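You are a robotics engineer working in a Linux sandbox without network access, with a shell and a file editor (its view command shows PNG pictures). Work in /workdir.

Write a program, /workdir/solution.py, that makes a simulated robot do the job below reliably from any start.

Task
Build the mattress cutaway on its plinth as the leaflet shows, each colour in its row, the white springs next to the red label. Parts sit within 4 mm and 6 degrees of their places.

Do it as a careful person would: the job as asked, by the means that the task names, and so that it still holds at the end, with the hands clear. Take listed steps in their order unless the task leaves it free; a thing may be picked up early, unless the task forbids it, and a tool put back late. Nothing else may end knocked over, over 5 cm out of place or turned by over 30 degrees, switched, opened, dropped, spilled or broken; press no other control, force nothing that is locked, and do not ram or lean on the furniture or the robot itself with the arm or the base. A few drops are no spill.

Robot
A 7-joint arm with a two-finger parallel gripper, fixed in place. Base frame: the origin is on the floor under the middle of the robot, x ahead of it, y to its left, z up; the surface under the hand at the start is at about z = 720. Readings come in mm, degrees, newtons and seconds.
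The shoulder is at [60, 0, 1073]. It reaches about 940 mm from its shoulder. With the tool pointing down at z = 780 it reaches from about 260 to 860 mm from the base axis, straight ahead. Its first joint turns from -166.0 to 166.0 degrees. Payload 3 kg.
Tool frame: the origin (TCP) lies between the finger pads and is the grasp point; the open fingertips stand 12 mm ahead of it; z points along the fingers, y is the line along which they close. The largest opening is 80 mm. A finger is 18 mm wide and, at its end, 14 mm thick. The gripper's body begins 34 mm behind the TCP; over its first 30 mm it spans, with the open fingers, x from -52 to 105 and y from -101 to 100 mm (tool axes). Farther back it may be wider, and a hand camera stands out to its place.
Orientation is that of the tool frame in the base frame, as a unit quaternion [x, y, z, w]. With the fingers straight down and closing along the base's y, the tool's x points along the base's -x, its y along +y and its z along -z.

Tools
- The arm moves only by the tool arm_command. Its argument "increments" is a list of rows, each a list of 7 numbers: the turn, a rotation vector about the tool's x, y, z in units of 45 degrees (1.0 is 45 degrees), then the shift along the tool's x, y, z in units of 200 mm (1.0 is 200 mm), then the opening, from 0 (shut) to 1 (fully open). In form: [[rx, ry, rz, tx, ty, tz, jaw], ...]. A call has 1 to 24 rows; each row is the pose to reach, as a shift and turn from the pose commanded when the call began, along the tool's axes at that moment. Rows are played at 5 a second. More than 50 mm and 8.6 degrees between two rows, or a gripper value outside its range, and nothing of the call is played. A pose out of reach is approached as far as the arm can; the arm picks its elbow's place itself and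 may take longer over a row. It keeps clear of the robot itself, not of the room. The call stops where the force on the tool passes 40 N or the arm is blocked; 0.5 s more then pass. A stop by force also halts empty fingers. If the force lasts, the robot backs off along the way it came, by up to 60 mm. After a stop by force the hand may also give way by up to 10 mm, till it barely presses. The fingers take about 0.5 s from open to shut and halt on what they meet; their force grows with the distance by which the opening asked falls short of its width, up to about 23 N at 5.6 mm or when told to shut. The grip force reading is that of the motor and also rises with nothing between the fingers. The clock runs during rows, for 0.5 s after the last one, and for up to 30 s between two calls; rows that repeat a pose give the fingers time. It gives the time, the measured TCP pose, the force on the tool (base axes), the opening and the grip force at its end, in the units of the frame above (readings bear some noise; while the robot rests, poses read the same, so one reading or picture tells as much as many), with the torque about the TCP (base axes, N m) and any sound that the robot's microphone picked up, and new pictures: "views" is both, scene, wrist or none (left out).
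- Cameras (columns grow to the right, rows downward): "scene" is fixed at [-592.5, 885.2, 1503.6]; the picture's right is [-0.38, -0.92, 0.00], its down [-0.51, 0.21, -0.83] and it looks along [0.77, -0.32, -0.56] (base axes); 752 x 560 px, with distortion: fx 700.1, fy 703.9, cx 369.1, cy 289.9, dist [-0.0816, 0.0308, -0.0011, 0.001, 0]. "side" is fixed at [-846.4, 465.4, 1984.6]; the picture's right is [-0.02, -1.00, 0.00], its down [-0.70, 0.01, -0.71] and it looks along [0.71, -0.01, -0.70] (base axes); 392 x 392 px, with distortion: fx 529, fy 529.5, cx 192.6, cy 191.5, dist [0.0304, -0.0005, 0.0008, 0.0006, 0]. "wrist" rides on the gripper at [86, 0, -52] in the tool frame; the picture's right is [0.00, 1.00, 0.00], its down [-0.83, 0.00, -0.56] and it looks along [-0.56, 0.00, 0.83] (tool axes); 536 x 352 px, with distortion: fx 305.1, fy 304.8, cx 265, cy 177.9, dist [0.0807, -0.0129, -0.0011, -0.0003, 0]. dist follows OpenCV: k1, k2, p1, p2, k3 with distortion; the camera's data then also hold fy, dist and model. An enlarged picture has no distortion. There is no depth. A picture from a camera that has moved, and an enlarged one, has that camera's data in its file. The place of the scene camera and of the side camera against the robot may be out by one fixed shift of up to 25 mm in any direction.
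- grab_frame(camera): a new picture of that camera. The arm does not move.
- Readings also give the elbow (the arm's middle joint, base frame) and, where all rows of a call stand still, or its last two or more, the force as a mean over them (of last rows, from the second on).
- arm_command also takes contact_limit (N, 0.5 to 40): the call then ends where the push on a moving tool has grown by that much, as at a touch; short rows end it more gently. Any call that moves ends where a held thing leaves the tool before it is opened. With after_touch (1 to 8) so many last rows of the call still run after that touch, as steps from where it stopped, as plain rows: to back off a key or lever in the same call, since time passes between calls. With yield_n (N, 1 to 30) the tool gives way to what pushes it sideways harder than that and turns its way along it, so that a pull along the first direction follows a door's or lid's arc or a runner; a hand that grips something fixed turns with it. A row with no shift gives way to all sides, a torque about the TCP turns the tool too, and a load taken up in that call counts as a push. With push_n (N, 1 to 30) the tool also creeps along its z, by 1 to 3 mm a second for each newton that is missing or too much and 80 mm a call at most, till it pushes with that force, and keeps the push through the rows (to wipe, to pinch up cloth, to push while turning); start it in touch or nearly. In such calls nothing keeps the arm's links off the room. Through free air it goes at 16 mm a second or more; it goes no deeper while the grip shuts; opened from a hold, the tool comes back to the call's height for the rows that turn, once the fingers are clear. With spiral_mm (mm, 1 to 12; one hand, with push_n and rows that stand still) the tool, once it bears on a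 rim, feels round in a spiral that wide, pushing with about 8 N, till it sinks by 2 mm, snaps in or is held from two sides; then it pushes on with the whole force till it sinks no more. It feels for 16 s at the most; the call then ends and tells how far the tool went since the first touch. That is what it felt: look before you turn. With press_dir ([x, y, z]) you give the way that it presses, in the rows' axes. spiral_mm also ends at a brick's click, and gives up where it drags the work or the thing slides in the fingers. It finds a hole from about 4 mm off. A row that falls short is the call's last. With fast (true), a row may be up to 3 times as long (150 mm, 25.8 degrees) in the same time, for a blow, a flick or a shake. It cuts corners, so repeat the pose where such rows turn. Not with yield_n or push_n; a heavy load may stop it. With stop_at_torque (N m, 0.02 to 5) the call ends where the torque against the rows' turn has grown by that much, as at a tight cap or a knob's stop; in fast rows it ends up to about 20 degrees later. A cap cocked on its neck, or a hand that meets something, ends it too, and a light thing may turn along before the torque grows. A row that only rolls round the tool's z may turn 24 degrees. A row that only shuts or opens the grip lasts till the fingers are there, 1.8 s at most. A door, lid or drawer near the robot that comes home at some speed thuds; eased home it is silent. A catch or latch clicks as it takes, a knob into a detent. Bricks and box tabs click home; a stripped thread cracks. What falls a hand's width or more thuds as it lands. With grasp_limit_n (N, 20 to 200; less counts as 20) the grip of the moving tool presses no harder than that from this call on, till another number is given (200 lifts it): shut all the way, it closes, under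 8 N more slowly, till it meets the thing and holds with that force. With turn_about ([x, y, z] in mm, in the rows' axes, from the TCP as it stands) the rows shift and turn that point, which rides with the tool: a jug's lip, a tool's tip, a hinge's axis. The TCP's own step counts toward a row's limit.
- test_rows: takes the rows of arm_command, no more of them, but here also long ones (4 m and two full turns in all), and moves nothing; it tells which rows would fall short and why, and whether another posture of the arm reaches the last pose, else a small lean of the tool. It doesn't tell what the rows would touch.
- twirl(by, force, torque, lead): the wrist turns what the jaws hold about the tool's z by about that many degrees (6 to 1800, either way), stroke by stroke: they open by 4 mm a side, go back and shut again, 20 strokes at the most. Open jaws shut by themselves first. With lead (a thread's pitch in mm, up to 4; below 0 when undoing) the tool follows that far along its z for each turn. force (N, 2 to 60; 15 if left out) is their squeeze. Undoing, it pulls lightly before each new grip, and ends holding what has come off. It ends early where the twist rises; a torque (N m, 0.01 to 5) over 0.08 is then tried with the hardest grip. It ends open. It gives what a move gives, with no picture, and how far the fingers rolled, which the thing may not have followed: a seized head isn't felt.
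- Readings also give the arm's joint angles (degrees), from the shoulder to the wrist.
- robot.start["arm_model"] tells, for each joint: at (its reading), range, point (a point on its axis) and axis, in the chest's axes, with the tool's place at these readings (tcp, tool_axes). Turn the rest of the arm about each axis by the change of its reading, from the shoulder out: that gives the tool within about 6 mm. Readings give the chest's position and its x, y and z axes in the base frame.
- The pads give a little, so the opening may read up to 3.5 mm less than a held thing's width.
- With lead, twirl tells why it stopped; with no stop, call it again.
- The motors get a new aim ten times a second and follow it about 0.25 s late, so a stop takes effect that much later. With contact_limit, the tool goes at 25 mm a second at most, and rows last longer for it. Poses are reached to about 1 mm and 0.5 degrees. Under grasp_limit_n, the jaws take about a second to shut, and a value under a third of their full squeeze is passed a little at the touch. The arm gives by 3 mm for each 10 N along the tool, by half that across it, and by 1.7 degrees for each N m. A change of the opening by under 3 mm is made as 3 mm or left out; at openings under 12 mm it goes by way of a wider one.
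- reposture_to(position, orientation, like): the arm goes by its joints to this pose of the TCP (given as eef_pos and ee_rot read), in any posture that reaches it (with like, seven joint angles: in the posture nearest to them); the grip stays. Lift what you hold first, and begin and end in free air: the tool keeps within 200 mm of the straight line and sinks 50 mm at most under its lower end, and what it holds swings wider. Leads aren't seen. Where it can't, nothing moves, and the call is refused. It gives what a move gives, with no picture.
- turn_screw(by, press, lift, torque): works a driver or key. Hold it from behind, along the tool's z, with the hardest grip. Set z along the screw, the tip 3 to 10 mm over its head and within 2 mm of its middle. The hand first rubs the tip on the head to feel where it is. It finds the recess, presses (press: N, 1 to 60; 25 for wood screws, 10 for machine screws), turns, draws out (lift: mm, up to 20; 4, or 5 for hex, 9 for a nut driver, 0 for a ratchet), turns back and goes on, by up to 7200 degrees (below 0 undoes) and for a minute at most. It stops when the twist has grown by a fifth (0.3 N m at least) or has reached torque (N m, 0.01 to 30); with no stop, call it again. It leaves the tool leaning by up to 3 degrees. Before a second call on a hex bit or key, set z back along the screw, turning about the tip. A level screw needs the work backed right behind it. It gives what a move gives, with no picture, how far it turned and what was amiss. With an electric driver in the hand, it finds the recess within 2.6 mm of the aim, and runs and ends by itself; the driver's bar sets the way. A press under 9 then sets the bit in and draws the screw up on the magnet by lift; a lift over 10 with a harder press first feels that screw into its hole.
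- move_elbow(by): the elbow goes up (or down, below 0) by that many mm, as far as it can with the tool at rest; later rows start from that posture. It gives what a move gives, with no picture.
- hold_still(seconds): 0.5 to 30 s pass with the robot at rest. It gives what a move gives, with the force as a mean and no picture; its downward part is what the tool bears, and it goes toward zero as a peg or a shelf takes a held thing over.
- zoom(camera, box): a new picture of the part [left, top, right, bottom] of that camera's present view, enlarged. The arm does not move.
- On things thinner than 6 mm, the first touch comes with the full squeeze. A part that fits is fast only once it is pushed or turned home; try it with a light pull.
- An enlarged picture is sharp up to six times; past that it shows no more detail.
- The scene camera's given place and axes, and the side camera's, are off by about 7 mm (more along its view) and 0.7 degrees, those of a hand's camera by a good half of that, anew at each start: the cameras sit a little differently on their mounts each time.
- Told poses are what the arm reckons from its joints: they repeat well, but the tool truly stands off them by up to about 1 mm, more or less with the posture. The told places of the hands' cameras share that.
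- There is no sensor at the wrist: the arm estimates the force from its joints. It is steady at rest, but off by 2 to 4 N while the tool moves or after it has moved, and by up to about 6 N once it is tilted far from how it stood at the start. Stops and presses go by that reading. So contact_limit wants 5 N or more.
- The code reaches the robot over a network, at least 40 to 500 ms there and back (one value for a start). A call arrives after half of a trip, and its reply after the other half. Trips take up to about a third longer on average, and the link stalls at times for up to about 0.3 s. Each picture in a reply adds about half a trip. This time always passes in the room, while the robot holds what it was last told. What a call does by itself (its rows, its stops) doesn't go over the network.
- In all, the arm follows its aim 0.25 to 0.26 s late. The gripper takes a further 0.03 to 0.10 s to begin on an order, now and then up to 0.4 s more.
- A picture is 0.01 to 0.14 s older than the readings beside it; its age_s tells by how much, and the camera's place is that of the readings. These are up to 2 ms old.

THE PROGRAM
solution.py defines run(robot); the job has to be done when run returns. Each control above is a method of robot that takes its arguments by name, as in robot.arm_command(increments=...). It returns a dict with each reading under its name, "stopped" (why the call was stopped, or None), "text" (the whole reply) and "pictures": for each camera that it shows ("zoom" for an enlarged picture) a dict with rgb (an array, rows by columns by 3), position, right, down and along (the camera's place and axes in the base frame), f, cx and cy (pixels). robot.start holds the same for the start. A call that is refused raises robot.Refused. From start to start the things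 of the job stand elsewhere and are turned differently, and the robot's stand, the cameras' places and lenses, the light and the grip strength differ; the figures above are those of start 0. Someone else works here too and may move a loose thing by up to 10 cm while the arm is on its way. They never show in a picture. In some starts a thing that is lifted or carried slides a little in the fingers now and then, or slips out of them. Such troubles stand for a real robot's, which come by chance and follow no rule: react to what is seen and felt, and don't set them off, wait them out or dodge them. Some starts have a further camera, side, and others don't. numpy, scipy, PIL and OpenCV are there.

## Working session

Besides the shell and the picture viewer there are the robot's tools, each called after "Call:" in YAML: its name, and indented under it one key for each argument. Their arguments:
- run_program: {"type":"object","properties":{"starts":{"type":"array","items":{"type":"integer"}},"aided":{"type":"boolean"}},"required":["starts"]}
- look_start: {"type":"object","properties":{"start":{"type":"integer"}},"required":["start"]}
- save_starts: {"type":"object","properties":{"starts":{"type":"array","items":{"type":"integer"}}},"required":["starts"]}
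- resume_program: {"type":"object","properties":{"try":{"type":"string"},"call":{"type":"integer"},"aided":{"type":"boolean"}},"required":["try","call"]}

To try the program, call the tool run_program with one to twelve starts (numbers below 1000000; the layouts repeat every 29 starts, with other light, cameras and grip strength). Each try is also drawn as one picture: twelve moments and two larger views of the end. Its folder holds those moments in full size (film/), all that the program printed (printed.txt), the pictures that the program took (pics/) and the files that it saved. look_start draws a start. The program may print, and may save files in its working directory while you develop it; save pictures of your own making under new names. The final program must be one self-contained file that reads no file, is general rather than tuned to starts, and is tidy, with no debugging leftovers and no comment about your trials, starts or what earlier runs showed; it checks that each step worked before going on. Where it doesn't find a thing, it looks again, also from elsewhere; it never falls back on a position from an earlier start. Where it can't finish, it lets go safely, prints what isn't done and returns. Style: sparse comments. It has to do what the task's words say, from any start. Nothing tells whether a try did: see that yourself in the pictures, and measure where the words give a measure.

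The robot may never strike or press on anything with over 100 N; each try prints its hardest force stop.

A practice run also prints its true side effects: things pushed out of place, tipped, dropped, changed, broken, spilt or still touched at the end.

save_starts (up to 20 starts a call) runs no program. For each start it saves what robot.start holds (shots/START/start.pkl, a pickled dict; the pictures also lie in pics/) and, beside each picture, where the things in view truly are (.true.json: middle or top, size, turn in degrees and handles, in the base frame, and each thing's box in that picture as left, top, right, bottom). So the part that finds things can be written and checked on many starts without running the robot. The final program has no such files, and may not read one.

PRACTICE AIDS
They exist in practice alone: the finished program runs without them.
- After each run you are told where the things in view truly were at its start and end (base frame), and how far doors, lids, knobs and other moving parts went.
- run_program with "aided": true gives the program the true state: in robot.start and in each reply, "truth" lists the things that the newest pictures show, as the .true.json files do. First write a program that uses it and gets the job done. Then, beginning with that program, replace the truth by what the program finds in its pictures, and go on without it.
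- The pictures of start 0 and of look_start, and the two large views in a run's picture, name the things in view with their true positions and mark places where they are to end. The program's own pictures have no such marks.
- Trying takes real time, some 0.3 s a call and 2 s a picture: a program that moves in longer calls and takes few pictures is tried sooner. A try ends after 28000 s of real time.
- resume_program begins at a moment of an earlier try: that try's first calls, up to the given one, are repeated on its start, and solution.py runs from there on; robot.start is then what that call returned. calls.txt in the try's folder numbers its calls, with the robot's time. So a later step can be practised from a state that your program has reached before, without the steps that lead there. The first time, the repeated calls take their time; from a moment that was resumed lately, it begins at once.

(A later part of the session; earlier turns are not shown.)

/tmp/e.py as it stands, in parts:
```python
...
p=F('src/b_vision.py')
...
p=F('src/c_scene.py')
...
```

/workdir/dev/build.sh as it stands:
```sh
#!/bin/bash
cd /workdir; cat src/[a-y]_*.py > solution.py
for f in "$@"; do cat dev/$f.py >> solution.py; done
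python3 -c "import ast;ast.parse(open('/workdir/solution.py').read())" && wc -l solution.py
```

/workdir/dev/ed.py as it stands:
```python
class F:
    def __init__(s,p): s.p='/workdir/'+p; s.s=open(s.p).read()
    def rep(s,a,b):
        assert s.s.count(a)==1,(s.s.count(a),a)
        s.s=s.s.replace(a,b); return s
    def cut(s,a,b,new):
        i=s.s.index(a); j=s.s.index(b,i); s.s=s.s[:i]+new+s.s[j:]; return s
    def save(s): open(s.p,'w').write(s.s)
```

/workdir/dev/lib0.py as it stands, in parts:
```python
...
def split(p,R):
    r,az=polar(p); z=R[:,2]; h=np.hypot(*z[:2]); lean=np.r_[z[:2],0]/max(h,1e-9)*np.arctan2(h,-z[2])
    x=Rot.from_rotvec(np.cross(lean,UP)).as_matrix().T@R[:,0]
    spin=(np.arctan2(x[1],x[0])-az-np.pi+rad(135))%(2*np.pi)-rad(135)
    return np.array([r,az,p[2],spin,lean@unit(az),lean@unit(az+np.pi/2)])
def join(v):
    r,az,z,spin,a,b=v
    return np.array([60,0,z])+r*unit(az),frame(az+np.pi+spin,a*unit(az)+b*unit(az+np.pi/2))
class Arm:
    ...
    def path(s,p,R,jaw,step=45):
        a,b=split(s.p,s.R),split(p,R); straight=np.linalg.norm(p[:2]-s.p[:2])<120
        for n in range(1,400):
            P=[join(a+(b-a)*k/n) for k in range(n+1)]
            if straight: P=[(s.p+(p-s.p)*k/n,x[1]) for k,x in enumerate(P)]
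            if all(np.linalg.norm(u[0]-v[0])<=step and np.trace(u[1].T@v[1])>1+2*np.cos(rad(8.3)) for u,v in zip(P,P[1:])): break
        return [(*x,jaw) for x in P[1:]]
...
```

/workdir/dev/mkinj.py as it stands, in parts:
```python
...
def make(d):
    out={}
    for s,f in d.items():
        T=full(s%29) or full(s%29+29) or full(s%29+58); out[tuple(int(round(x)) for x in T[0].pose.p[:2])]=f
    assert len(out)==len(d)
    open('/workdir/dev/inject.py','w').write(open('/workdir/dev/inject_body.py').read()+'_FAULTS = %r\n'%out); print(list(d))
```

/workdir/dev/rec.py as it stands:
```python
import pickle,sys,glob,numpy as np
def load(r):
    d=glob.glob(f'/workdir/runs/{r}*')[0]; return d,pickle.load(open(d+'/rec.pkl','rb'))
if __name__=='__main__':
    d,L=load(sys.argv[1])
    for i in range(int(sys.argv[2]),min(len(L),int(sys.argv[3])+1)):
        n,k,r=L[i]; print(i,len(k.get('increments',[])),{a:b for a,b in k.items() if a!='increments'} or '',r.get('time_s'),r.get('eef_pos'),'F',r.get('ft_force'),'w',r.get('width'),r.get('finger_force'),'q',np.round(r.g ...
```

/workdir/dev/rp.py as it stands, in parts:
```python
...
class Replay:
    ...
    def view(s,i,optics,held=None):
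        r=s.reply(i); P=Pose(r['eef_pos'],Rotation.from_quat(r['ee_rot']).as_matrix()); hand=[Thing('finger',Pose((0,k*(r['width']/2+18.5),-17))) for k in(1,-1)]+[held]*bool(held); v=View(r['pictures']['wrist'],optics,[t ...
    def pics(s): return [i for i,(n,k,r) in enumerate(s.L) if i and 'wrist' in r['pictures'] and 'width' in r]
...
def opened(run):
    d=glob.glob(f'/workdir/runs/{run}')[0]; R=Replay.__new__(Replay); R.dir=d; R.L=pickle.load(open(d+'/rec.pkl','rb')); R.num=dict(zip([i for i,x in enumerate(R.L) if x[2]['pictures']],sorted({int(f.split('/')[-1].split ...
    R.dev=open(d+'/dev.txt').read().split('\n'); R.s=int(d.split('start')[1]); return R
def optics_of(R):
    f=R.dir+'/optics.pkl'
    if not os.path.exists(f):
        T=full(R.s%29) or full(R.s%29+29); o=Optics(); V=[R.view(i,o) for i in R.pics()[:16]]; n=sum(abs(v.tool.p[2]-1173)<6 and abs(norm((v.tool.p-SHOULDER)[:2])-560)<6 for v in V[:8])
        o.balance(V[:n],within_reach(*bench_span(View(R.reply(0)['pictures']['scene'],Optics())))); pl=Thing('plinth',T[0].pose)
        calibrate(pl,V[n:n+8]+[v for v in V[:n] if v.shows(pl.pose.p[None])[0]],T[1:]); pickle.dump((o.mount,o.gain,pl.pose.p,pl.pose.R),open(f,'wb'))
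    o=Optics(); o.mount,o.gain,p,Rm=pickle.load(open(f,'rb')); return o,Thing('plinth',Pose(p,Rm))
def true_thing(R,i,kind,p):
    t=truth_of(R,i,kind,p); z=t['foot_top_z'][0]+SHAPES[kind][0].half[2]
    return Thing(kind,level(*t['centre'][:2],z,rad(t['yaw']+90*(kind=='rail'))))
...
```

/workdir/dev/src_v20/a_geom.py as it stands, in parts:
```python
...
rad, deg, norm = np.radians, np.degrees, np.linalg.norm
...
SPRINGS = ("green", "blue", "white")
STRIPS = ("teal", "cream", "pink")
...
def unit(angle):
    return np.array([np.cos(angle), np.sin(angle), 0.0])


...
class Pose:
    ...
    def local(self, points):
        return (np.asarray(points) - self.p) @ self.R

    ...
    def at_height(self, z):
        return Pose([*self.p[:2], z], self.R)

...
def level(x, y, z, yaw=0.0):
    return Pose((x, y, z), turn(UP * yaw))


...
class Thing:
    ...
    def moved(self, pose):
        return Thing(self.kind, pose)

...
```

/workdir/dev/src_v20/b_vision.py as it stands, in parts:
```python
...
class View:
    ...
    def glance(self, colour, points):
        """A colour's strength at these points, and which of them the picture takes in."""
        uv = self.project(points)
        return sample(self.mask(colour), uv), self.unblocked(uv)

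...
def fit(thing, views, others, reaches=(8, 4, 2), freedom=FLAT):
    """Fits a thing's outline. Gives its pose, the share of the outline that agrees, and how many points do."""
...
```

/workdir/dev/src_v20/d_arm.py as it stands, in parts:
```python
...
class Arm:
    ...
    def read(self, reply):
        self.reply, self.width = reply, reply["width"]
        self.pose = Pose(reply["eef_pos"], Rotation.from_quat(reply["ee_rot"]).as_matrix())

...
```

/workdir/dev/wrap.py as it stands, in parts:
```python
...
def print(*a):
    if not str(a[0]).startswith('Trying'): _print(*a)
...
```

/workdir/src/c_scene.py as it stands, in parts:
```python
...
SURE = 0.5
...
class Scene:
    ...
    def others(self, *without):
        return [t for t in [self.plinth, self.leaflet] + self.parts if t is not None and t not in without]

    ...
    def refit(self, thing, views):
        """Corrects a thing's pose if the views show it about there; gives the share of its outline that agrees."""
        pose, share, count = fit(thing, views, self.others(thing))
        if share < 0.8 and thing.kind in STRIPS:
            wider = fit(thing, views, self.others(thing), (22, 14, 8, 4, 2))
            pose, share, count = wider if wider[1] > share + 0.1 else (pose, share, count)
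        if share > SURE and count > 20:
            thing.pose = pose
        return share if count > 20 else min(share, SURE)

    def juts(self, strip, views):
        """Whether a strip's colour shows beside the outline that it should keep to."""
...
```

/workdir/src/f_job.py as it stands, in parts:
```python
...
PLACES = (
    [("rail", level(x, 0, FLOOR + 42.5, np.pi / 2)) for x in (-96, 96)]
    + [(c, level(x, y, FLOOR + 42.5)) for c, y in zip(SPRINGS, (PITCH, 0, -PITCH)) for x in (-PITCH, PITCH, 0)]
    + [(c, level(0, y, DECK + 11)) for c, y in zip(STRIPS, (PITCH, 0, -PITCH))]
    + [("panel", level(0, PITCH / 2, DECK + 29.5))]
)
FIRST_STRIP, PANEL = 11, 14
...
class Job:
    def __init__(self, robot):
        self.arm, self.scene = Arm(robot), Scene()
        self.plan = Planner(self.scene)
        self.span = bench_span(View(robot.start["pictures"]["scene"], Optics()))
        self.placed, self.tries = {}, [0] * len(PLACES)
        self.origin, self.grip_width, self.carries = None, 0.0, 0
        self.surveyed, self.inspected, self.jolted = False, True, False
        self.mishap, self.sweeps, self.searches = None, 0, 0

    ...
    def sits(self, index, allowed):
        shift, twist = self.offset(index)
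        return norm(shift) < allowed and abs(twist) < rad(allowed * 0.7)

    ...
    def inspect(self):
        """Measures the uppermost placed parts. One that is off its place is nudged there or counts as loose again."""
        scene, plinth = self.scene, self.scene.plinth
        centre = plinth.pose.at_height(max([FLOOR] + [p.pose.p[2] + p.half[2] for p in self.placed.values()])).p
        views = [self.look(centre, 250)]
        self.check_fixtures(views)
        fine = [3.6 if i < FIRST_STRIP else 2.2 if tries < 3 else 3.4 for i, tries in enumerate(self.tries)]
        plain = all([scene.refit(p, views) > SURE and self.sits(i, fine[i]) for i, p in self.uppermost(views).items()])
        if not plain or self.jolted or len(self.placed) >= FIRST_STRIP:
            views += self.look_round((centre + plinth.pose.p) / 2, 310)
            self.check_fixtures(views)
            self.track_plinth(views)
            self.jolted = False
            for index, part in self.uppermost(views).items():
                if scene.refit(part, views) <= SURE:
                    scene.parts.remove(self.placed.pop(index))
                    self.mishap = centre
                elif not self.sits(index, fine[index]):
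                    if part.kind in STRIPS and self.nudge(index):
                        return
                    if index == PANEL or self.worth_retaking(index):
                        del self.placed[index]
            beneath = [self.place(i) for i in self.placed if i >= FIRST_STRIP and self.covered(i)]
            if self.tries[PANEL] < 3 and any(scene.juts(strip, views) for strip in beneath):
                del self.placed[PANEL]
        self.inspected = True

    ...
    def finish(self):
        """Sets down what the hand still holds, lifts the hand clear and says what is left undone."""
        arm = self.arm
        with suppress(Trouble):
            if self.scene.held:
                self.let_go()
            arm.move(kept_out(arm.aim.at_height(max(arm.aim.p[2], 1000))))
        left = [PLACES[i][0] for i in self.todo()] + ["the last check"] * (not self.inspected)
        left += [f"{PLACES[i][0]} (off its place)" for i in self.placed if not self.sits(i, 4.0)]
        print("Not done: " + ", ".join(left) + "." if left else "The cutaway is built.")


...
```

```bash
cd /workdir/dev && cat > u2.py <<'E'
from rp import *
R=opened('035_start285'); o,pl=optics_of(R)
P=pl.pose
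if P.local([544,488,838])[1]<0: P=P*level(0,0,0,np.pi)
for i in range(283,384):
    n,k,r=R.L[i]; T=r.get('truth') or []
    s=' '.join('%s%s'%(t['name'][5:9],np.round(P.local(t['centre'])+[0,0,P.p[2]]).astype(int).tolist()) for t in T if ('strip' in t['name'] or 'rail' in t['name']) and t['centre'][2]>770) if r['pictures'] else ''
    if r['pictures'] and i not in (286,308,325,340,353,368,383) and not k.get('contact_limit'): continue
    if k.get('contact_limit') or s or r['stopped']: print(i,len(k.get('increments',[])),k.get('contact_limit',''),np.round(P.local(r['eef_pos'])+[0,0,P.p[2]]),'F',r['ft_force'],'w',r['width'],(r['stopped'] or '')[:50],s)
E
python3 u2.py; cat inject_body.py | head -60; cat mkinj.py | head -20
```

```text
286 1  [ -47.    1. 1010.] F [-1.6, -0.3, 0.7] w 79.9  edge[-96, 1, 784] edge[96, 1, 784] stri[41, 0, 838] stri[1, 55, 838]
296 6 7.0 [131.  -0. 851.] F [-0.3, 0.0, 2.9] w 8.2  
297 8 7.0 [116.   0. 850.] F [0.3, -1.7, 1.2] w 8.2  
308 1  [ 40. -79. 997.] F [0.7, -0.2, -0.2] w 79.9  edge[-93, 1, 785] edge[97, 2, 784] stri[43, 1, 838] stri[21, 56, 838]
311 6 7.0 [141.  55. 851.] F [-0.4, 0.1, 1.0] w 7.9  
314 14 7.0 [115.  54. 850.] F [0.9, -0.8, -0.2] w 7.9  
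325 1  [ 39. -79. 997.] F [0.3, 0.7, -1.0] w 79.7  edge[-102, 1, 786] edge[97, 2, 784] stri[45, 2, 838] stri[1, 55, 839]
328 6 7.0 [137.   0. 851.] F [1.0, -0.5, 2.6] w 8.4  
329 11 7.0 [115.   0. 851.] F [1.9, -1.3, 1.5] w 8.4  
340 1  [ 40. -78. 997.] F [-0.4, 0.2, -1.1] w 79.9  edge[-108, 1, 786] edge[93, 2, 785] stri[40, 2, 839] stri[-14, 58, 840]
353 1  [ 40. -79. 997.] F [0.6, 0.2, -1.0] w 79.9  edge[-108, 1, 786] edge[93, 2, 785] stri[40, 2, 839] stri[-14, 58, 840]
356 6 7.0 [-135.   54.  850.] F [-0.7, 0.1, 1.7] w 8.4  
357 10 7.0 [-116.   54.  850.] F [-1.5, -0.1, -0.6] w 8.4  
368 1  [ 39. -79. 997.] F [-0.3, -0.6, -0.9] w 79.9  edge[-102, 1, 786] edge[97, 2, 784] stri[48, 2, 838] stri[1, 59, 839]
371 6 7.0 [-125.    0.  850.] F [-1.3, -0.2, 1.6] w 7.2  
372 5 7.0 [-116.    0.  850.] F [-1.0, 1.0, 0.2] w 7.2  
383 1  [ 39. -79. 997.] F [-1.1, 0.8, -0.5] w 79.7  edge[-102, 1, 786] edge[97, 2, 784] stri[48, 2, 838] stri[1, 59, 839]


# ---- dev fault injection
_put, _FAULT, _STOP = Job.put, [None], [99]
def _drop_at(j, pose, name):
    held = j.scene.held
    tools = [t * held.pose.inverse() for t in twins(held.moved(pose))]
    j.go(min(tools, key=lambda t: effort(t) + crowding(j.plan.room([t], 80, j.scene.others())[0] - 10))); j.arm.set_jaw(80); j.arm.play([j.arm.aim] * 5); _say('INJECT', name, np.round(pose.p))
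    raise Trouble('injected ' + name)
def _inject(j, target):
    f, n, held = _FAULT[0], len(j.placed), j.scene.held
    if f and n == f[1] and target.pose.p[2] > 775:
        _FAULT[0] = None; _STOP[0] = n + f[2]; pl = j.scene.plinth.pose
        if f[0] == 'lying':
            spot = j.plan.free_places(held.moved(j.origin.pose), j.scene.others() + j.stack(), UPRIGHT)[f[3]].pose
            axis = spot.R[:, 0] if held.kind == 'rail' else unit(azimuth(spot.p) + 1.0)
            _drop_at(j, Pose(spot.p + UP * 12, turn(axis * rad(f[4])) @ spot.R), 'lying')
        if f[0] == 'over':
            _drop_at(j, target.pose + pl.R @ f[3], 'over')
        if f[0] == 'bowl':
            o = min([p for p in j.loose() if p.kind in SPRINGS], key=lambda p: norm(p.pose.p - j.origin.pose.p))
            _drop_at(j, Pose(o.pose.p + np.array(f[3]), j.origin.pose.R), 'bowl')
        if f[0] == 'jut':
            _put(j, target.moved(target.pose * level(*f[3][:2], 0, rad(f[3][2])))); j.scene.parts[-1] = target; _say('INJECT jut'); _BLIND[0] = True
            return
        if f[0] == 'off':
            _put(j, target.moved(target.pose * level(*f[3], 0))); j.scene.parts[-1] = target; _say('INJECT off'); _OFF[0] = n
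            return
        if f[0] == 'push':
            _put(j, target); j.placed[n] = target; j.back_off()
            sides = [(s * pl.R[:, a], a) for s in (1, -1) for a in (0, 1)]
            def start(side, a): return hand_pose(pl.p + side * (j.scene.plinth.half[a] + 16) + np.cross(UP, side) * f[4] + UP * 8, 0) 
            opts = []
            for side, a in sides:
                for x in (side, -side):
                    P = Pose(start(side, a).p, np.c_[x, np.cross(x, UP), -UP]) * Pose(R=turn([0, rad(30) * (x @ side), 0]))
                    for Q in (P, Pose(start(side, a).p, np.c_[x, np.cross(x, UP), -UP]) * Pose(R=turn([0, -rad(30) * (x @ side), 0]))):
                        if np.isfinite(effort(Q)): opts.append((j.plan.room([Q], 8, j.scene.others())[0] - effort(Q) / 10 + 3 * (j.scene.from_edge(pl.p - side * 60) > 110), Q, side))
            _, Q, side = max(opts, key=lambda o: o[0])
            j.go(Q + UP * 110, 8); j.arm.feel(-UP * 110); j.arm.move(j.arm.aim + -side * (f[3] + 6), stride=6); j.arm.move(j.arm.aim + side * 15); j.arm.move(j.arm.aim + UP * 120); _say('INJECT push')
            raise Trouble('injected push')
    _put(j, target)
Job.put = _inject
_BLIND, _covered = [False], Job.covered
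def _cov(j, i):
    if PANEL in j.placed: _BLIND[0] = False
    return _covered(j, i) or (_BLIND[0] and i == 11)
Job.covered = _cov
_juts = Scene.juts
Scene.juts = lambda s, *a: not _BLIND[0] and _juts(s, *a)
_OFF, _sits = [None], Job.sits
Job.sits = lambda j, i, a: _sits(j, i, 1.5 if i == _OFF[0] and j.tries[i] == 1 and a < 3.9 else a)
_todo = Job.todo
Job.todo = lambda j: [i for i in _todo(j) if i < _STOP[0] or j.scene.held or j.mishap is not None]
_run2 = run
def run(robot):
    _FAULT[0] = _FAULTS[min(_FAULTS, key=lambda k: norm(np.subtract(k, robot.start['truth'][0]['centre'][:2])))]; _say('FAULT', _FAULT[0]); _run2(robot)
from core import *
def make(d):
    out={}
    for s,f in d.items():
        T=full(s%29) or full(s%29+29) or full(s%29+58); out[tuple(int(round(x)) for x in T[0].pose.p[:2])]=f
    assert len(out)==len(d)
    open('/workdir/dev/inject.py','w').write(open('/workdir/dev/inject_body.py').read()+'_FAULTS = %r\n'%out); print(list(d))
```

```bash
cd /workdir && python3 - <<'E'
import sys; sys.path.insert(0,'dev')
from ed import F
f=F('src/c_scene.py')
f.rep('''        pose, share, count = fit(thing, views, self.others(thing))
        if share < 0.8 and thing.kind in STRIPS:
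            wider = fit(thing, views, self.others(thing), (22, 14, 8, 4, 2))
            pose, share, count = wider if wider[1] > share + 0.1 else (pose, share, count)
''','''        others, length = self.others(thing), thing.pose.R[:, thing.half.argmax()] * thing.half.max()
        pose, share, count = fit(thing, views, others)
        if share < 0.85 and abs(length[2]) < 20:
            # Long sides agree wherever a part lies along them; only its ends tell where that is.
            slid = [thing.moved(thing.pose + length * k) for k in np.linspace(-1, 1, 9)]
            best = max((fit(start, views, others, (20, 12, 7, 4, 2)) for start in slid), key=lambda f: f[2])
            if best[1] > share + 0.1 and best[2] > count:
                pose, share, count = best
''')
f.save()
E
cd dev && cat > u3.py <<'E'
# refit from displaced starts on recorded pick looks; old vs new
from rp import *
from multiprocessing import Pool
def old(s,thing,views):
    pose, share, count = fit(thing, views, s.others(thing))
    if share < 0.8 and thing.kind in STRIPS:
        wider = fit(thing, views, s.others(thing), (22, 14, 8, 4, 2))
        pose, share, count = wider if wider[1] > share + 0.1 else (pose, share, count)
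    if share > SURE and count > 20: thing.pose = pose
    return share if count > 20 else min(share, SURE)
def one(run):
    R=opened(run); o,pl=optics_of(R); out=[]
    for l in R.dev:
        m=re.match(r'pick c(\d+) t\d+ (rail|teal|cream|pink|panel) ',l)
        if not m: continue
        c,kind=int(m[1]),m[2]; tcp=np.array(R.L[c][2]['eef_pos'])
        ps=[i for i in R.pics() if i<c and R.L[i][2]['eef_pos'][2]>800 and np.abs(R.L[i][2]['width']-80)<1 and norm(np.array(R.L[i][2]['eef_pos'])-tcp)>70]
        i=ps[-1]; v=R.view(i,o)
        try: T=true_thing(R,i,kind,tcp)
        except ValueError: continue
        if norm((T.pose.p-tcp)[:2])>80 or T.pose.p[2]>790: continue
        s=Scene(); s.plinth=pl
        for d in (0,-13,16,-24,33,-45,60,-80):
            if kind=='rail' and abs(d)>65: continue
            row=[]
            for f in (old,Scene.refit):
                t=T.moved(T.pose*level(d,1.5*np.sign(d),0,rad(.7*np.sign(d)))); s.parts=[t]; t0=time.time(); sh=f(s,t,[v])
                row+=[sh,norm((t.pose.p-T.pose.p)[:2]),time.time()-t0]
            out.append((run,i,kind if kind not in STRIPS else 'strip',d,*row))
    return out
runs=[d.split('/')[-1] for p in sys.argv[1:] for d in sorted(glob.glob(f'/workdir/runs/{p}*'))]
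with Pool(4) as P: res=sum(P.map(one,runs),[])
for kind in('rail','strip','panel'):
    for d in sorted({r[3] for r in res}):
        a=np.array([r[4:] for r in res if r[2]==kind and r[3]==d])
        if len(a): print(kind,d,len(a),'| old: wrong-but-sure',((a[:,0]>SURE)&(a[:,1]>4)).sum(),'unsure',(a[:,0]<=SURE).sum(),'| new: wrong-but-sure',((a[:,3]>SURE)&(a[:,4]>4)).sum(),'unsure',(a[:,3]<=SURE).sum(),'max err %.1f'%a[a[:,3]>SURE,4].max(),'t %.2f'%a[:,5].mean())
for r in res:
    if r[7]>SURE and r[8]>4: print(r[:4],np.round(r[4:],2))
E
nproc; time python3 u3.py 032 035
```

```text
2
rail -45 36 | old: wrong-but-sure 35 unsure 1 | new: wrong-but-sure 0 unsure 0 max err 1.8 t 0.50
rail -24 36 | old: wrong-but-sure 36 unsure 0 | new: wrong-but-sure 0 unsure 0 max err 1.8 t 0.46
rail -13 36 | old: wrong-but-sure 36 unsure 0 | new: wrong-but-sure 0 unsure 0 max err 1.8 t 0.47
rail 0 36 | old: wrong-but-sure 0 unsure 0 | new: wrong-but-sure 0 unsure 0 max err 1.8 t 0.04
rail 16 36 | old: wrong-but-sure 36 unsure 0 | new: wrong-but-sure 0 unsure 0 max err 1.8 t 0.46
rail 33 36 | old: wrong-but-sure 36 unsure 0 | new: wrong-but-sure 0 unsure 0 max err 1.8 t 0.46
rail 60 36 | old: wrong-but-sure 36 unsure 0 | new: wrong-but-sure 0 unsure 0 max err 1.8 t 0.47
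strip -80 57 | old: wrong-but-sure 57 unsure 0 | new: wrong-but-sure 0 unsure 0 max err 2.0 t 0.41
strip -45 57 | old: wrong-but-sure 57 unsure 0 | new: wrong-but-sure 0 unsure 0 max err 2.0 t 0.42
strip -24 57 | old: wrong-but-sure 3 unsure 0 | new: wrong-but-sure 0 unsure 0 max err 2.0 t 0.41
strip -13 57 | old: wrong-but-sure 3 unsure 0 | new: wrong-but-sure 0 unsure 0 max err 2.0 t 0.41
strip 0 57 | old: wrong-but-sure 0 unsure 0 | new: wrong-but-sure 0 unsure 0 max err 2.0 t 0.03
strip 16 57 | old: wrong-but-sure 34 unsure 0 | new: wrong-but-sure 11 unsure 0 max err 16.0 t 0.34
strip 33 57 | old: wrong-but-sure 57 unsure 0 | new: wrong-but-sure 13 unsure 0 max err 39.0 t 0.33
strip 60 57 | old: wrong-but-sure 57 unsure 0 | new: wrong-but-sure 7 unsure 0 max err 60.4 t 0.37
panel -80 20 | old: wrong-but-sure 0 unsure 20 | new: wrong-but-sure 0 unsure 0 max err 1.6 t 0.53
panel -45 20 | old: wrong-but-sure 2 unsure 18 | new: wrong-but-sure 0 unsure 0 max err 1.6 t 0.55
panel -24 20 | old: wrong-but-sure 19 unsure 0 | new: wrong-but-sure 0 unsure 0 max err 1.6 t 0.52
panel -13 20 | old: wrong-but-sure 17 unsure 0 | new: wrong-but-sure 0 unsure 0 max err 1.5 t 0.45
panel 0 20 | old: wrong-but-sure 0 unsure 0 | new: wrong-but-sure 0 unsure 0 max err 1.6 t 0.03
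panel 16 20 | old: wrong-but-sure 20 unsure 0 | new: wrong-but-sure 0 unsure 0 max err 1.6 t 0.58
panel 33 20 | old: wrong-but-sure 18 unsure 2 | new: wrong-but-sure 0 unsure 0 max err 1.6 t 0.61
panel 60 20 | old: wrong-but-sure 6 unsure 14 | new: wrong-but-sure 0 unsure 0 max err 1.6 t 0.57
('032_start272', 258, 'strip', 16) [ 0.71 11.83  0.09  0.71 11.83  0.48]
('032_start273', 242, 'strip', 33) [ 0.87 27.56  0.05  0.87 27.56  0.06]
('032_start274', 235, 'strip', 16) [ 0.89 10.73  0.03  0.89 10.73  0.03]
('032_start274', 235, 'strip', 33) [ 0.89 27.67  0.03  0.89 27.67  0.03]
('032_start274', 235, 'strip', 60) [ 0.87 59.19  0.02  0.87 59.19  0.02]
('032_start275', 238, 'strip', 33) [ 0.87 27.59  0.02  0.87 27.59  0.02]
('032_start276', 211, 'strip', 16) [ 0.86 16.02  0.03  0.86 16.02  0.02]
('032_start276', 234, 'strip', 16) [ 0.79 11.31  0.11  0.79 11.31  0.54]
('032_start276', 234, 'strip', 33) [ 0.81 28.    0.03  0.81 28.    0.6 ]
('032_start278', 235, 'strip', 16) [ 0.86 15.99  0.02  0.86 15.99  0.02]
('032_start278', 256, 'strip', 33) [ 0.87 38.74  0.03  0.87 38.74  0.02]
('032_start278', 256, 'strip', 60) [ 0.87 58.6   0.01  0.87 58.6   0.01]
('032_start278', 320, 'strip', 16) [ 0.86 15.95  0.02  0.86 15.95  0.02]
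('032_start279', 256, 'strip', 33) [ 0.86 28.48  0.02  0.86 28.48  0.02]
('032_start280', 240, 'strip', 16) [ 0.89 11.88  0.03  0.89 11.88  0.03]
('032_start280', 240, 'strip', 33) [ 0.89 28.75  0.03  0.89 28.75  0.03]
('032_start280', 240, 'strip', 60) [ 0.87 60.27  0.02  0.87 60.27  0.02]
('035_start282', 345, 'strip', 33) [ 0.87 28.34  0.03  0.87 28.34  0.02]
('035_start285', 248, 'strip', 33) [ 0.85 39.04  0.01  0.85 39.04  0.01]
('035_start285', 272, 'strip', 16) [ 0.92 10.95  0.04  0.92 10.95  0.03]
('035_start285', 272, 'strip', 33) [ 0.9  27.85  0.03  0.9  27.85  0.03]
('035_start285', 272, 'strip', 60) [ 0.91 59.39  0.02  0.91 59.39  0.03]
('035_start288', 249, 'strip', 16) [ 0.89 11.88  0.03  0.89 11.88  0.04]
('035_start288', 249, 'strip', 33) [ 0.89 28.73  0.04  0.89 28.73  0.03]
('035_start288', 249, 'strip', 60) [ 0.87 60.44  0.03  0.87 60.44  0.04]
('035_start301', 239, 'strip', 16) [ 0.89 11.43  0.01  0.89 11.43  0.01]
('035_start301', 239, 'strip', 33) [ 0.89 28.38  0.02  0.89 28.38  0.02]
('035_start301', 239, 'strip', 60) [ 0.87 59.94  0.01  0.87 59.94  0.01]
('035_start302', 322, 'strip', 16) [ 0.89 11.8   0.01  0.89 11.8   0.01]
('035_start302', 322, 'strip', 33) [ 0.89 28.62  0.01  0.89 28.62  0.01]
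('035_start302', 322, 'strip', 60) [ 0.87 60.22  0.01  0.87 60.22  0.01]
real	2m21.514s
user	4m15.878s
sys	0m0.728s
```

```bash
cd /workdir && python3 - <<'E'
import sys; sys.path.insert(0,'dev')
from ed import F
f=F('src/c_scene.py')
f.rep("if share < 0.85 and abs(length[2]) < 20:","if share < 0.96 and abs(length[2]) < 20:")
f.rep("if best[1] > share + 0.1 and best[2] > count:","if best[1] > share + 0.02 and best[2] > 1.05 * count:")
f.save()
E
cd dev && sed -i 's/Pool(4)/Pool(2)/' u3.py && time python3 u3.py 032 035
```

```text
rail -45 36 | old: wrong-but-sure 35 unsure 1 | new: wrong-but-sure 0 unsure 0 max err 1.8 t 0.22
rail -24 36 | old: wrong-but-sure 36 unsure 0 | new: wrong-but-sure 0 unsure 0 max err 1.8 t 0.21
rail -13 36 | old: wrong-but-sure 36 unsure 0 | new: wrong-but-sure 0 unsure 0 max err 1.8 t 0.20
rail 0 36 | old: wrong-but-sure 0 unsure 0 | new: wrong-but-sure 0 unsure 0 max err 1.8 t 0.02
rail 16 36 | old: wrong-but-sure 36 unsure 0 | new: wrong-but-sure 0 unsure 0 max err 1.8 t 0.20
rail 33 36 | old: wrong-but-sure 36 unsure 0 | new: wrong-but-sure 0 unsure 0 max err 1.8 t 0.21
rail 60 36 | old: wrong-but-sure 36 unsure 0 | new: wrong-but-sure 0 unsure 0 max err 1.8 t 0.23
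strip -80 57 | old: wrong-but-sure 57 unsure 0 | new: wrong-but-sure 0 unsure 0 max err 2.0 t 0.20
strip -45 57 | old: wrong-but-sure 57 unsure 0 | new: wrong-but-sure 0 unsure 0 max err 2.0 t 0.21
strip -24 57 | old: wrong-but-sure 3 unsure 0 | new: wrong-but-sure 0 unsure 0 max err 2.0 t 0.20
strip -13 57 | old: wrong-but-sure 3 unsure 0 | new: wrong-but-sure 0 unsure 0 max err 2.0 t 0.20
strip 0 57 | old: wrong-but-sure 0 unsure 0 | new: wrong-but-sure 0 unsure 0 max err 2.0 t 0.02
strip 16 57 | old: wrong-but-sure 34 unsure 0 | new: wrong-but-sure 0 unsure 0 max err 2.0 t 0.20
strip 33 57 | old: wrong-but-sure 57 unsure 0 | new: wrong-but-sure 0 unsure 0 max err 2.0 t 0.20
strip 60 57 | old: wrong-but-sure 57 unsure 0 | new: wrong-but-sure 0 unsure 0 max err 2.0 t 0.20
panel -80 20 | old: wrong-but-sure 0 unsure 20 | new: wrong-but-sure 0 unsure 0 max err 1.6 t 0.28
panel -45 20 | old: wrong-but-sure 2 unsure 18 | new: wrong-but-sure 0 unsure 0 max err 1.6 t 0.29
panel -24 20 | old: wrong-but-sure 19 unsure 0 | new: wrong-but-sure 0 unsure 0 max err 1.6 t 0.27
panel -13 20 | old: wrong-but-sure 17 unsure 0 | new: wrong-but-sure 0 unsure 0 max err 1.5 t 0.25
panel 0 20 | old: wrong-but-sure 0 unsure 0 | new: wrong-but-sure 0 unsure 0 max err 1.6 t 0.02
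panel 16 20 | old: wrong-but-sure 20 unsure 0 | new: wrong-but-sure 0 unsure 0 max err 1.6 t 0.29
panel 33 20 | old: wrong-but-sure 18 unsure 2 | new: wrong-but-sure 0 unsure 0 max err 1.6 t 0.28
panel 60 20 | old: wrong-but-sure 6 unsure 14 | new: wrong-but-sure 0 unsure 0 max err 1.6 t 0.28
real	1m39.743s
user	3m11.428s
sys	0m0.943s
```

```bash
cd /workdir/dev && cat > u4.py <<'E'
# refit on recorded inspection views (4 views; or the first only), from the nominal place and from displaced starts
from rp import *
from multiprocessing import Pool
def one(run):
    R=opened(run); o,pl=optics_of(R); out=[]; P=pl.pose
    T0=R.L[-1][2]
    for l in R.dev:
        m=re.match(r'\s+insp c(\d+) (\d+) seen',l)
        if not m: continue
        c,idx=int(m[1]),int(m[2])
        if idx not in (0,1,10,11,12,13,14): continue
        ps=[i for i in R.pics() if i<=c][-(4 if idx>=10 else 1):]
        if idx>=10 and ps[0]<c-12: continue
        V=[R.view(i,o) for i in ps]
        truth={}
        for i in ps:
            for t in R.L[i][2]['truth']:
                if t['centre'][2]>775 and 'leaflet' not in t['name']: truth[(t['name'],)+tuple(np.round(np.array(t['centre'])/8))]=t
        # nominal stack, turned so that it matches the truth
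        best=None
        for Q in (P,P*level(0,0,0,np.pi)):
            V0=V[0]; sc=0
            st=[Thing(k,Q.at_height(0)*p) for k,p in PLACES[:idx+1]]
            s=Scene(); s.plinth=Thing('plinth',Q); s.parts=st
            sc=sum(v.glance('red',Q([[x,-92,8] for x in range(-90,91,10)]))[0].sum() for v in [R.view(i,o) for i in R.pics()[4:14]])
            if best is None or sc>best[0]: best=(sc,s)
        s=best[1]; st=list(s.parts)
        for j in ([0,1] if idx==10 else [idx] if idx<2 or idx==14 else range(11,idx+1)):
            nom=st[j]
            if idx<2:
                try: tt=true_thing(R,ps[-1],'rail',nom.pose.p)
                except ValueError: continue
            else:
                cand=[]
                for i in ps:
                    try: cand.append(true_thing(R,i,nom.kind,nom.pose.p))
                    except ValueError: pass
                if not cand: continue
                tt=min(cand,key=lambda t:abs(nom.pose.local(t.pose.p)[1])+abs(nom.pose.local(t.pose.p)[2]))
            if abs(nom.pose.local(tt.pose.p)[1])>10: continue
            for d in (0,-14,25,-42):
                t=nom.moved(nom.pose*level(d,0,0)); s.parts=st[:j]+[t]+st[j+1:]; t0=time.time(); sh=s.refit(t,V)
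                out.append((run,c,nom.kind,d,sh,norm((t.pose.p-tt.pose.p)[:2]),time.time()-t0,norm((nom.pose.p-tt.pose.p)[:2])))
            s.parts=st
    return out
runs=[d.split('/')[-1] for p in sys.argv[1:] for d in sorted(glob.glob(f'/workdir/runs/{p}*'))]
with Pool(2) as Pl: res=sum(Pl.map(one,runs,1),[])
for kind in('rail',)+STRIPS+('panel',):
    for d in sorted({r[3] for r in res}):
        a=np.array([r[4:] for r in res if r[2]==kind and r[3]==d])
        if len(a): print(kind,d,len(a),'wrong-but-sure',((a[:,0]>SURE)&(a[:,1]>4)).sum(),'unsure',(a[:,0]<=SURE).sum(),'min share %.2f'%a[:,0].min(),'max err %.1f'%a[a[:,0]>SURE,1].max(),'t %.2f'%a[:,2].mean())
for r in res:
    if r[4]>SURE and r[5]>4: print(r[:4],np.round(r[4:],2))
E
time timeout 570 python3 u4.py 035 032_start27[0-3]
```

```text
rail -42 40 wrong-but-sure 0 unsure 0 min share 0.86 max err 2.3 t 0.53
rail -14 40 wrong-but-sure 0 unsure 0 min share 0.89 max err 2.3 t 0.17
rail 0 40 wrong-but-sure 0 unsure 0 min share 0.85 max err 2.3 t 0.15
rail 25 40 wrong-but-sure 0 unsure 0 min share 0.88 max err 2.3 t 0.54
teal -42 32 wrong-but-sure 0 unsure 0 min share 0.92 max err 2.5 t 0.86
teal -14 32 wrong-but-sure 0 unsure 0 min share 0.92 max err 2.5 t 0.23
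teal 0 32 wrong-but-sure 0 unsure 0 min share 0.92 max err 2.5 t 0.39
teal 25 32 wrong-but-sure 0 unsure 0 min share 0.92 max err 2.5 t 0.85
cream -42 22 wrong-but-sure 0 unsure 0 min share 0.95 max err 2.3 t 0.80
cream -14 22 wrong-but-sure 0 unsure 0 min share 0.95 max err 2.3 t 0.80
cream 0 22 wrong-but-sure 0 unsure 0 min share 0.95 max err 2.3 t 0.38
cream 25 22 wrong-but-sure 0 unsure 0 min share 0.95 max err 2.3 t 0.80
pink -42 12 wrong-but-sure 0 unsure 0 min share 0.99 max err 2.4 t 0.89
pink -14 12 wrong-but-sure 0 unsure 0 min share 0.99 max err 2.4 t 0.26
pink 0 12 wrong-but-sure 0 unsure 0 min share 0.99 max err 2.4 t 0.20
pink 25 12 wrong-but-sure 0 unsure 0 min share 0.99 max err 2.4 t 0.89
panel -42 12 wrong-but-sure 0 unsure 0 min share 0.92 max err 2.2 t 1.23
panel -14 12 wrong-but-sure 0 unsure 0 min share 0.92 max err 2.2 t 0.76
panel 0 12 wrong-but-sure 0 unsure 0 min share 0.92 max err 2.2 t 0.89
panel 25 12 wrong-but-sure 0 unsure 0 min share 0.92 max err 2.2 t 1.24
real	3m10.308s
user	5m50.131s
sys	0m3.063s
```

```bash
cd /workdir/dev && cat > u5.py <<'E'
from rp import *
from multiprocessing import Pool
def one(run):
    R=opened(run); o,pl=optics_of(R); out=[]; rng=np.random.default_rng(R.s)
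    for l in R.dev:
        m=re.match(r'pick c(\d+) t\d+ (\w+) ',l)
        if not m: continue
        c,kind=int(m[1]),m[2]; tcp=np.array(R.L[c][2]['eef_pos'])
        ps=[i for i in R.pics() if i<c and R.L[i][2]['eef_pos'][2]>800 and np.abs(R.L[i][2]['width']-80)<1 and norm(np.array(R.L[i][2]['eef_pos'])-tcp)>70]
        i=ps[-1]; v=R.view(i,o)
        try: T=true_thing(R,i,kind,tcp)
        except ValueError: continue
        if norm((T.pose.p-tcp)[:2])>(15 if kind in SPRINGS else 80) or T.pose.p[2]>775: continue
        s=Scene(); s.plinth=pl
        for k in range(8):
            d=rng.uniform(7,50); a=rng.uniform(0,2*np.pi); y=rng.choice([0,1])*rng.uniform(-15,15)
            t=T.moved(T.pose*level(*(unit(a)*d)[:2],0,rad(y))); s.parts=[t]; sh=s.refit(t,[v])
            e=T.pose.local(t.pose.p)
            out.append((run,i,'spring' if kind in SPRINGS else 'strip' if kind in STRIPS else kind,kind,round(d),round(deg(a)),round(y),round(sh,2),norm(e[:2]),e[:2].round(1)))
    return out
runs=[d.split('/')[-1] for p in sys.argv[1:] for d in sorted(glob.glob(f'/workdir/runs/{p}*'))]
with Pool(2) as P: res=sum(P.map(one,runs,1),[])
for kind in('rail','spring','strip','panel'):
    a=np.array([r[7:9] for r in res if r[2]==kind])
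    print(kind,len(a),'right',((a[:,0]>SURE)&(a[:,1]<=4)).sum(),'wrong-but-sure',((a[:,0]>SURE)&(a[:,1]>4)).sum(),'unsure',(a[:,0]<=SURE).sum(), 'min share of right %.2f'%a[(a[:,0]>SURE)&(a[:,1]<=4),0].min())
for r in [r for r in res if r[7]>SURE and r[8]>4][:40]: print(r[:2],r[3:8],r[9])
E
time timeout 570 python3 u5.py 032
```

```text
rail 192 right 138 wrong-but-sure 3 unsure 51 min share of right 0.77
spring 888 right 194 wrong-but-sure 0 unsure 694 min share of right 0.58
strip 296 right 209 wrong-but-sure 8 unsure 79 min share of right 0.80
panel 96 right 72 wrong-but-sure 0 unsure 24 min share of right 0.98
('032_start269', 210) ('teal', 39, 64, 11, np.float64(0.66)) [-83.6  -0. ]
('032_start270', 274) ('cream', 31, 80, 10, np.float64(0.69)) [-38.1   1.2]
('032_start271', 323) ('teal', 39, 259, 11, np.float64(0.8)) [41.4 -0.2]
('032_start273', 33) ('rail', 49, 293, 11, np.float64(0.7)) [31.2  0.3]
('032_start273', 267) ('pink', 39, 307, 15, np.float64(0.72)) [103.6   1.6]
('032_start273', 267) ('pink', 38, 279, 13, np.float64(0.71)) [96.7  1.5]
('032_start274', 35) ('rail', 49, 82, 0, np.float64(1.0)) [-20.3  70.7]
('032_start277', 32) ('rail', 29, 87, 0, np.float64(1.0)) [-78.1  42.2]
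('032_start278', 281) ('pink', 49, 148, 12, np.float64(0.65)) [-42.1   1.1]
('032_start279', 256) ('cream', 44, 217, -5, np.float64(0.61)) [-120.3   -1.1]
('032_start279', 256) ('cream', 36, 132, 15, np.float64(0.74)) [-23.7  -0.6]
real	0m53.240s
user	1m41.503s
sys	0m1.043s
```

```bash
cd /workdir && python3 - <<'E'
import re
s=open('src/c_scene.py').read()
a=s.index("        others, length = self.others(thing)"); b=s.index("        if share > SURE and count > 20:")
s=s[:a]+'''        others, axis = self.others(thing), thing.half.argmax()
        pose, share, count = fit(thing, views, others)
        # Long sides agree wherever a part lies along them; only its ends tell where that is.
        while share < 0.96 and abs(pose.R[2, axis]) < 0.3:
            slid = [thing.moved(pose + pose.R[:, axis] * thing.half[axis] * k) for k in np.linspace(-1, 1, 9)]
            best = max((fit(start, views, others, (20, 12, 7, 4, 2)) for start in slid), key=lambda f: f[2])
            if best[1] < share + 0.02 or best[2] < 1.05 * count:
                break
            pose, share, count = best
'''+s[b:]
open('src/c_scene.py','w').write(s)
import sys; sys.path.insert(0,'dev')
from ed import F
f=F('src/f_job.py')
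f.rep('''            if self.tries[PANEL] < 3 and any(scene.juts(strip, views) for strip in beneath):
''','''            self.jutting = [strip.kind for strip in beneath if scene.juts(strip, views)]
            if self.jutting and self.tries[PANEL] < 3:
''')
f.rep("        self.placed, self.tries = {}, [0] * len(PLACES)\n","        self.placed, self.tries, self.jutting = {}, [0] * len(PLACES), []\n")
f.rep('''        left += [f"{PLACES[i][0]} (off its place)" for i in self.placed if not self.sits(i, 4.0)]
''','''        off = [PLACES[i][0] for i in self.placed if not self.sits(i, 4.0) or PLACES[i][0] in self.jutting]
        left += [f"{kind} (off its place)" for kind in off]
''')
f.save()
E
cd dev; time timeout 570 python3 u5.py 032 035
```

```text
rail 288 right 204 wrong-but-sure 2 unsure 82 min share of right 0.77
spring 1328 right 287 wrong-but-sure 0 unsure 1041 min share of right 0.58
strip 456 right 320 wrong-but-sure 0 unsure 136 min share of right 0.80
panel 160 right 115 wrong-but-sure 0 unsure 45 min share of right 0.97
('032_start274', 35) ('rail', 49, 82, 0, np.float64(1.0)) [-20.3  70.7]
('032_start277', 32) ('rail', 29, 87, 0, np.float64(1.0)) [-78.1  42.2]
real	1m45.278s
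user	3m22.927s
sys	0m1.937s
```

```bash
cd /workdir/dev && python3 - <<'E'
from mkinj import *
make({303:('off',12,9,(40,0)),304:('off',12,9,(-28,0)),305:('off',11,9,(35,0)),306:('off',13,9,(-35,0)),307:('off',14,9,(30,0)),308:('off',12,9,(18,0))})
E
cd /workdir && dev/build.sh wrap inject
```

```text
[303, 304, 305, 306, 307, 308]
1653 solution.py
```

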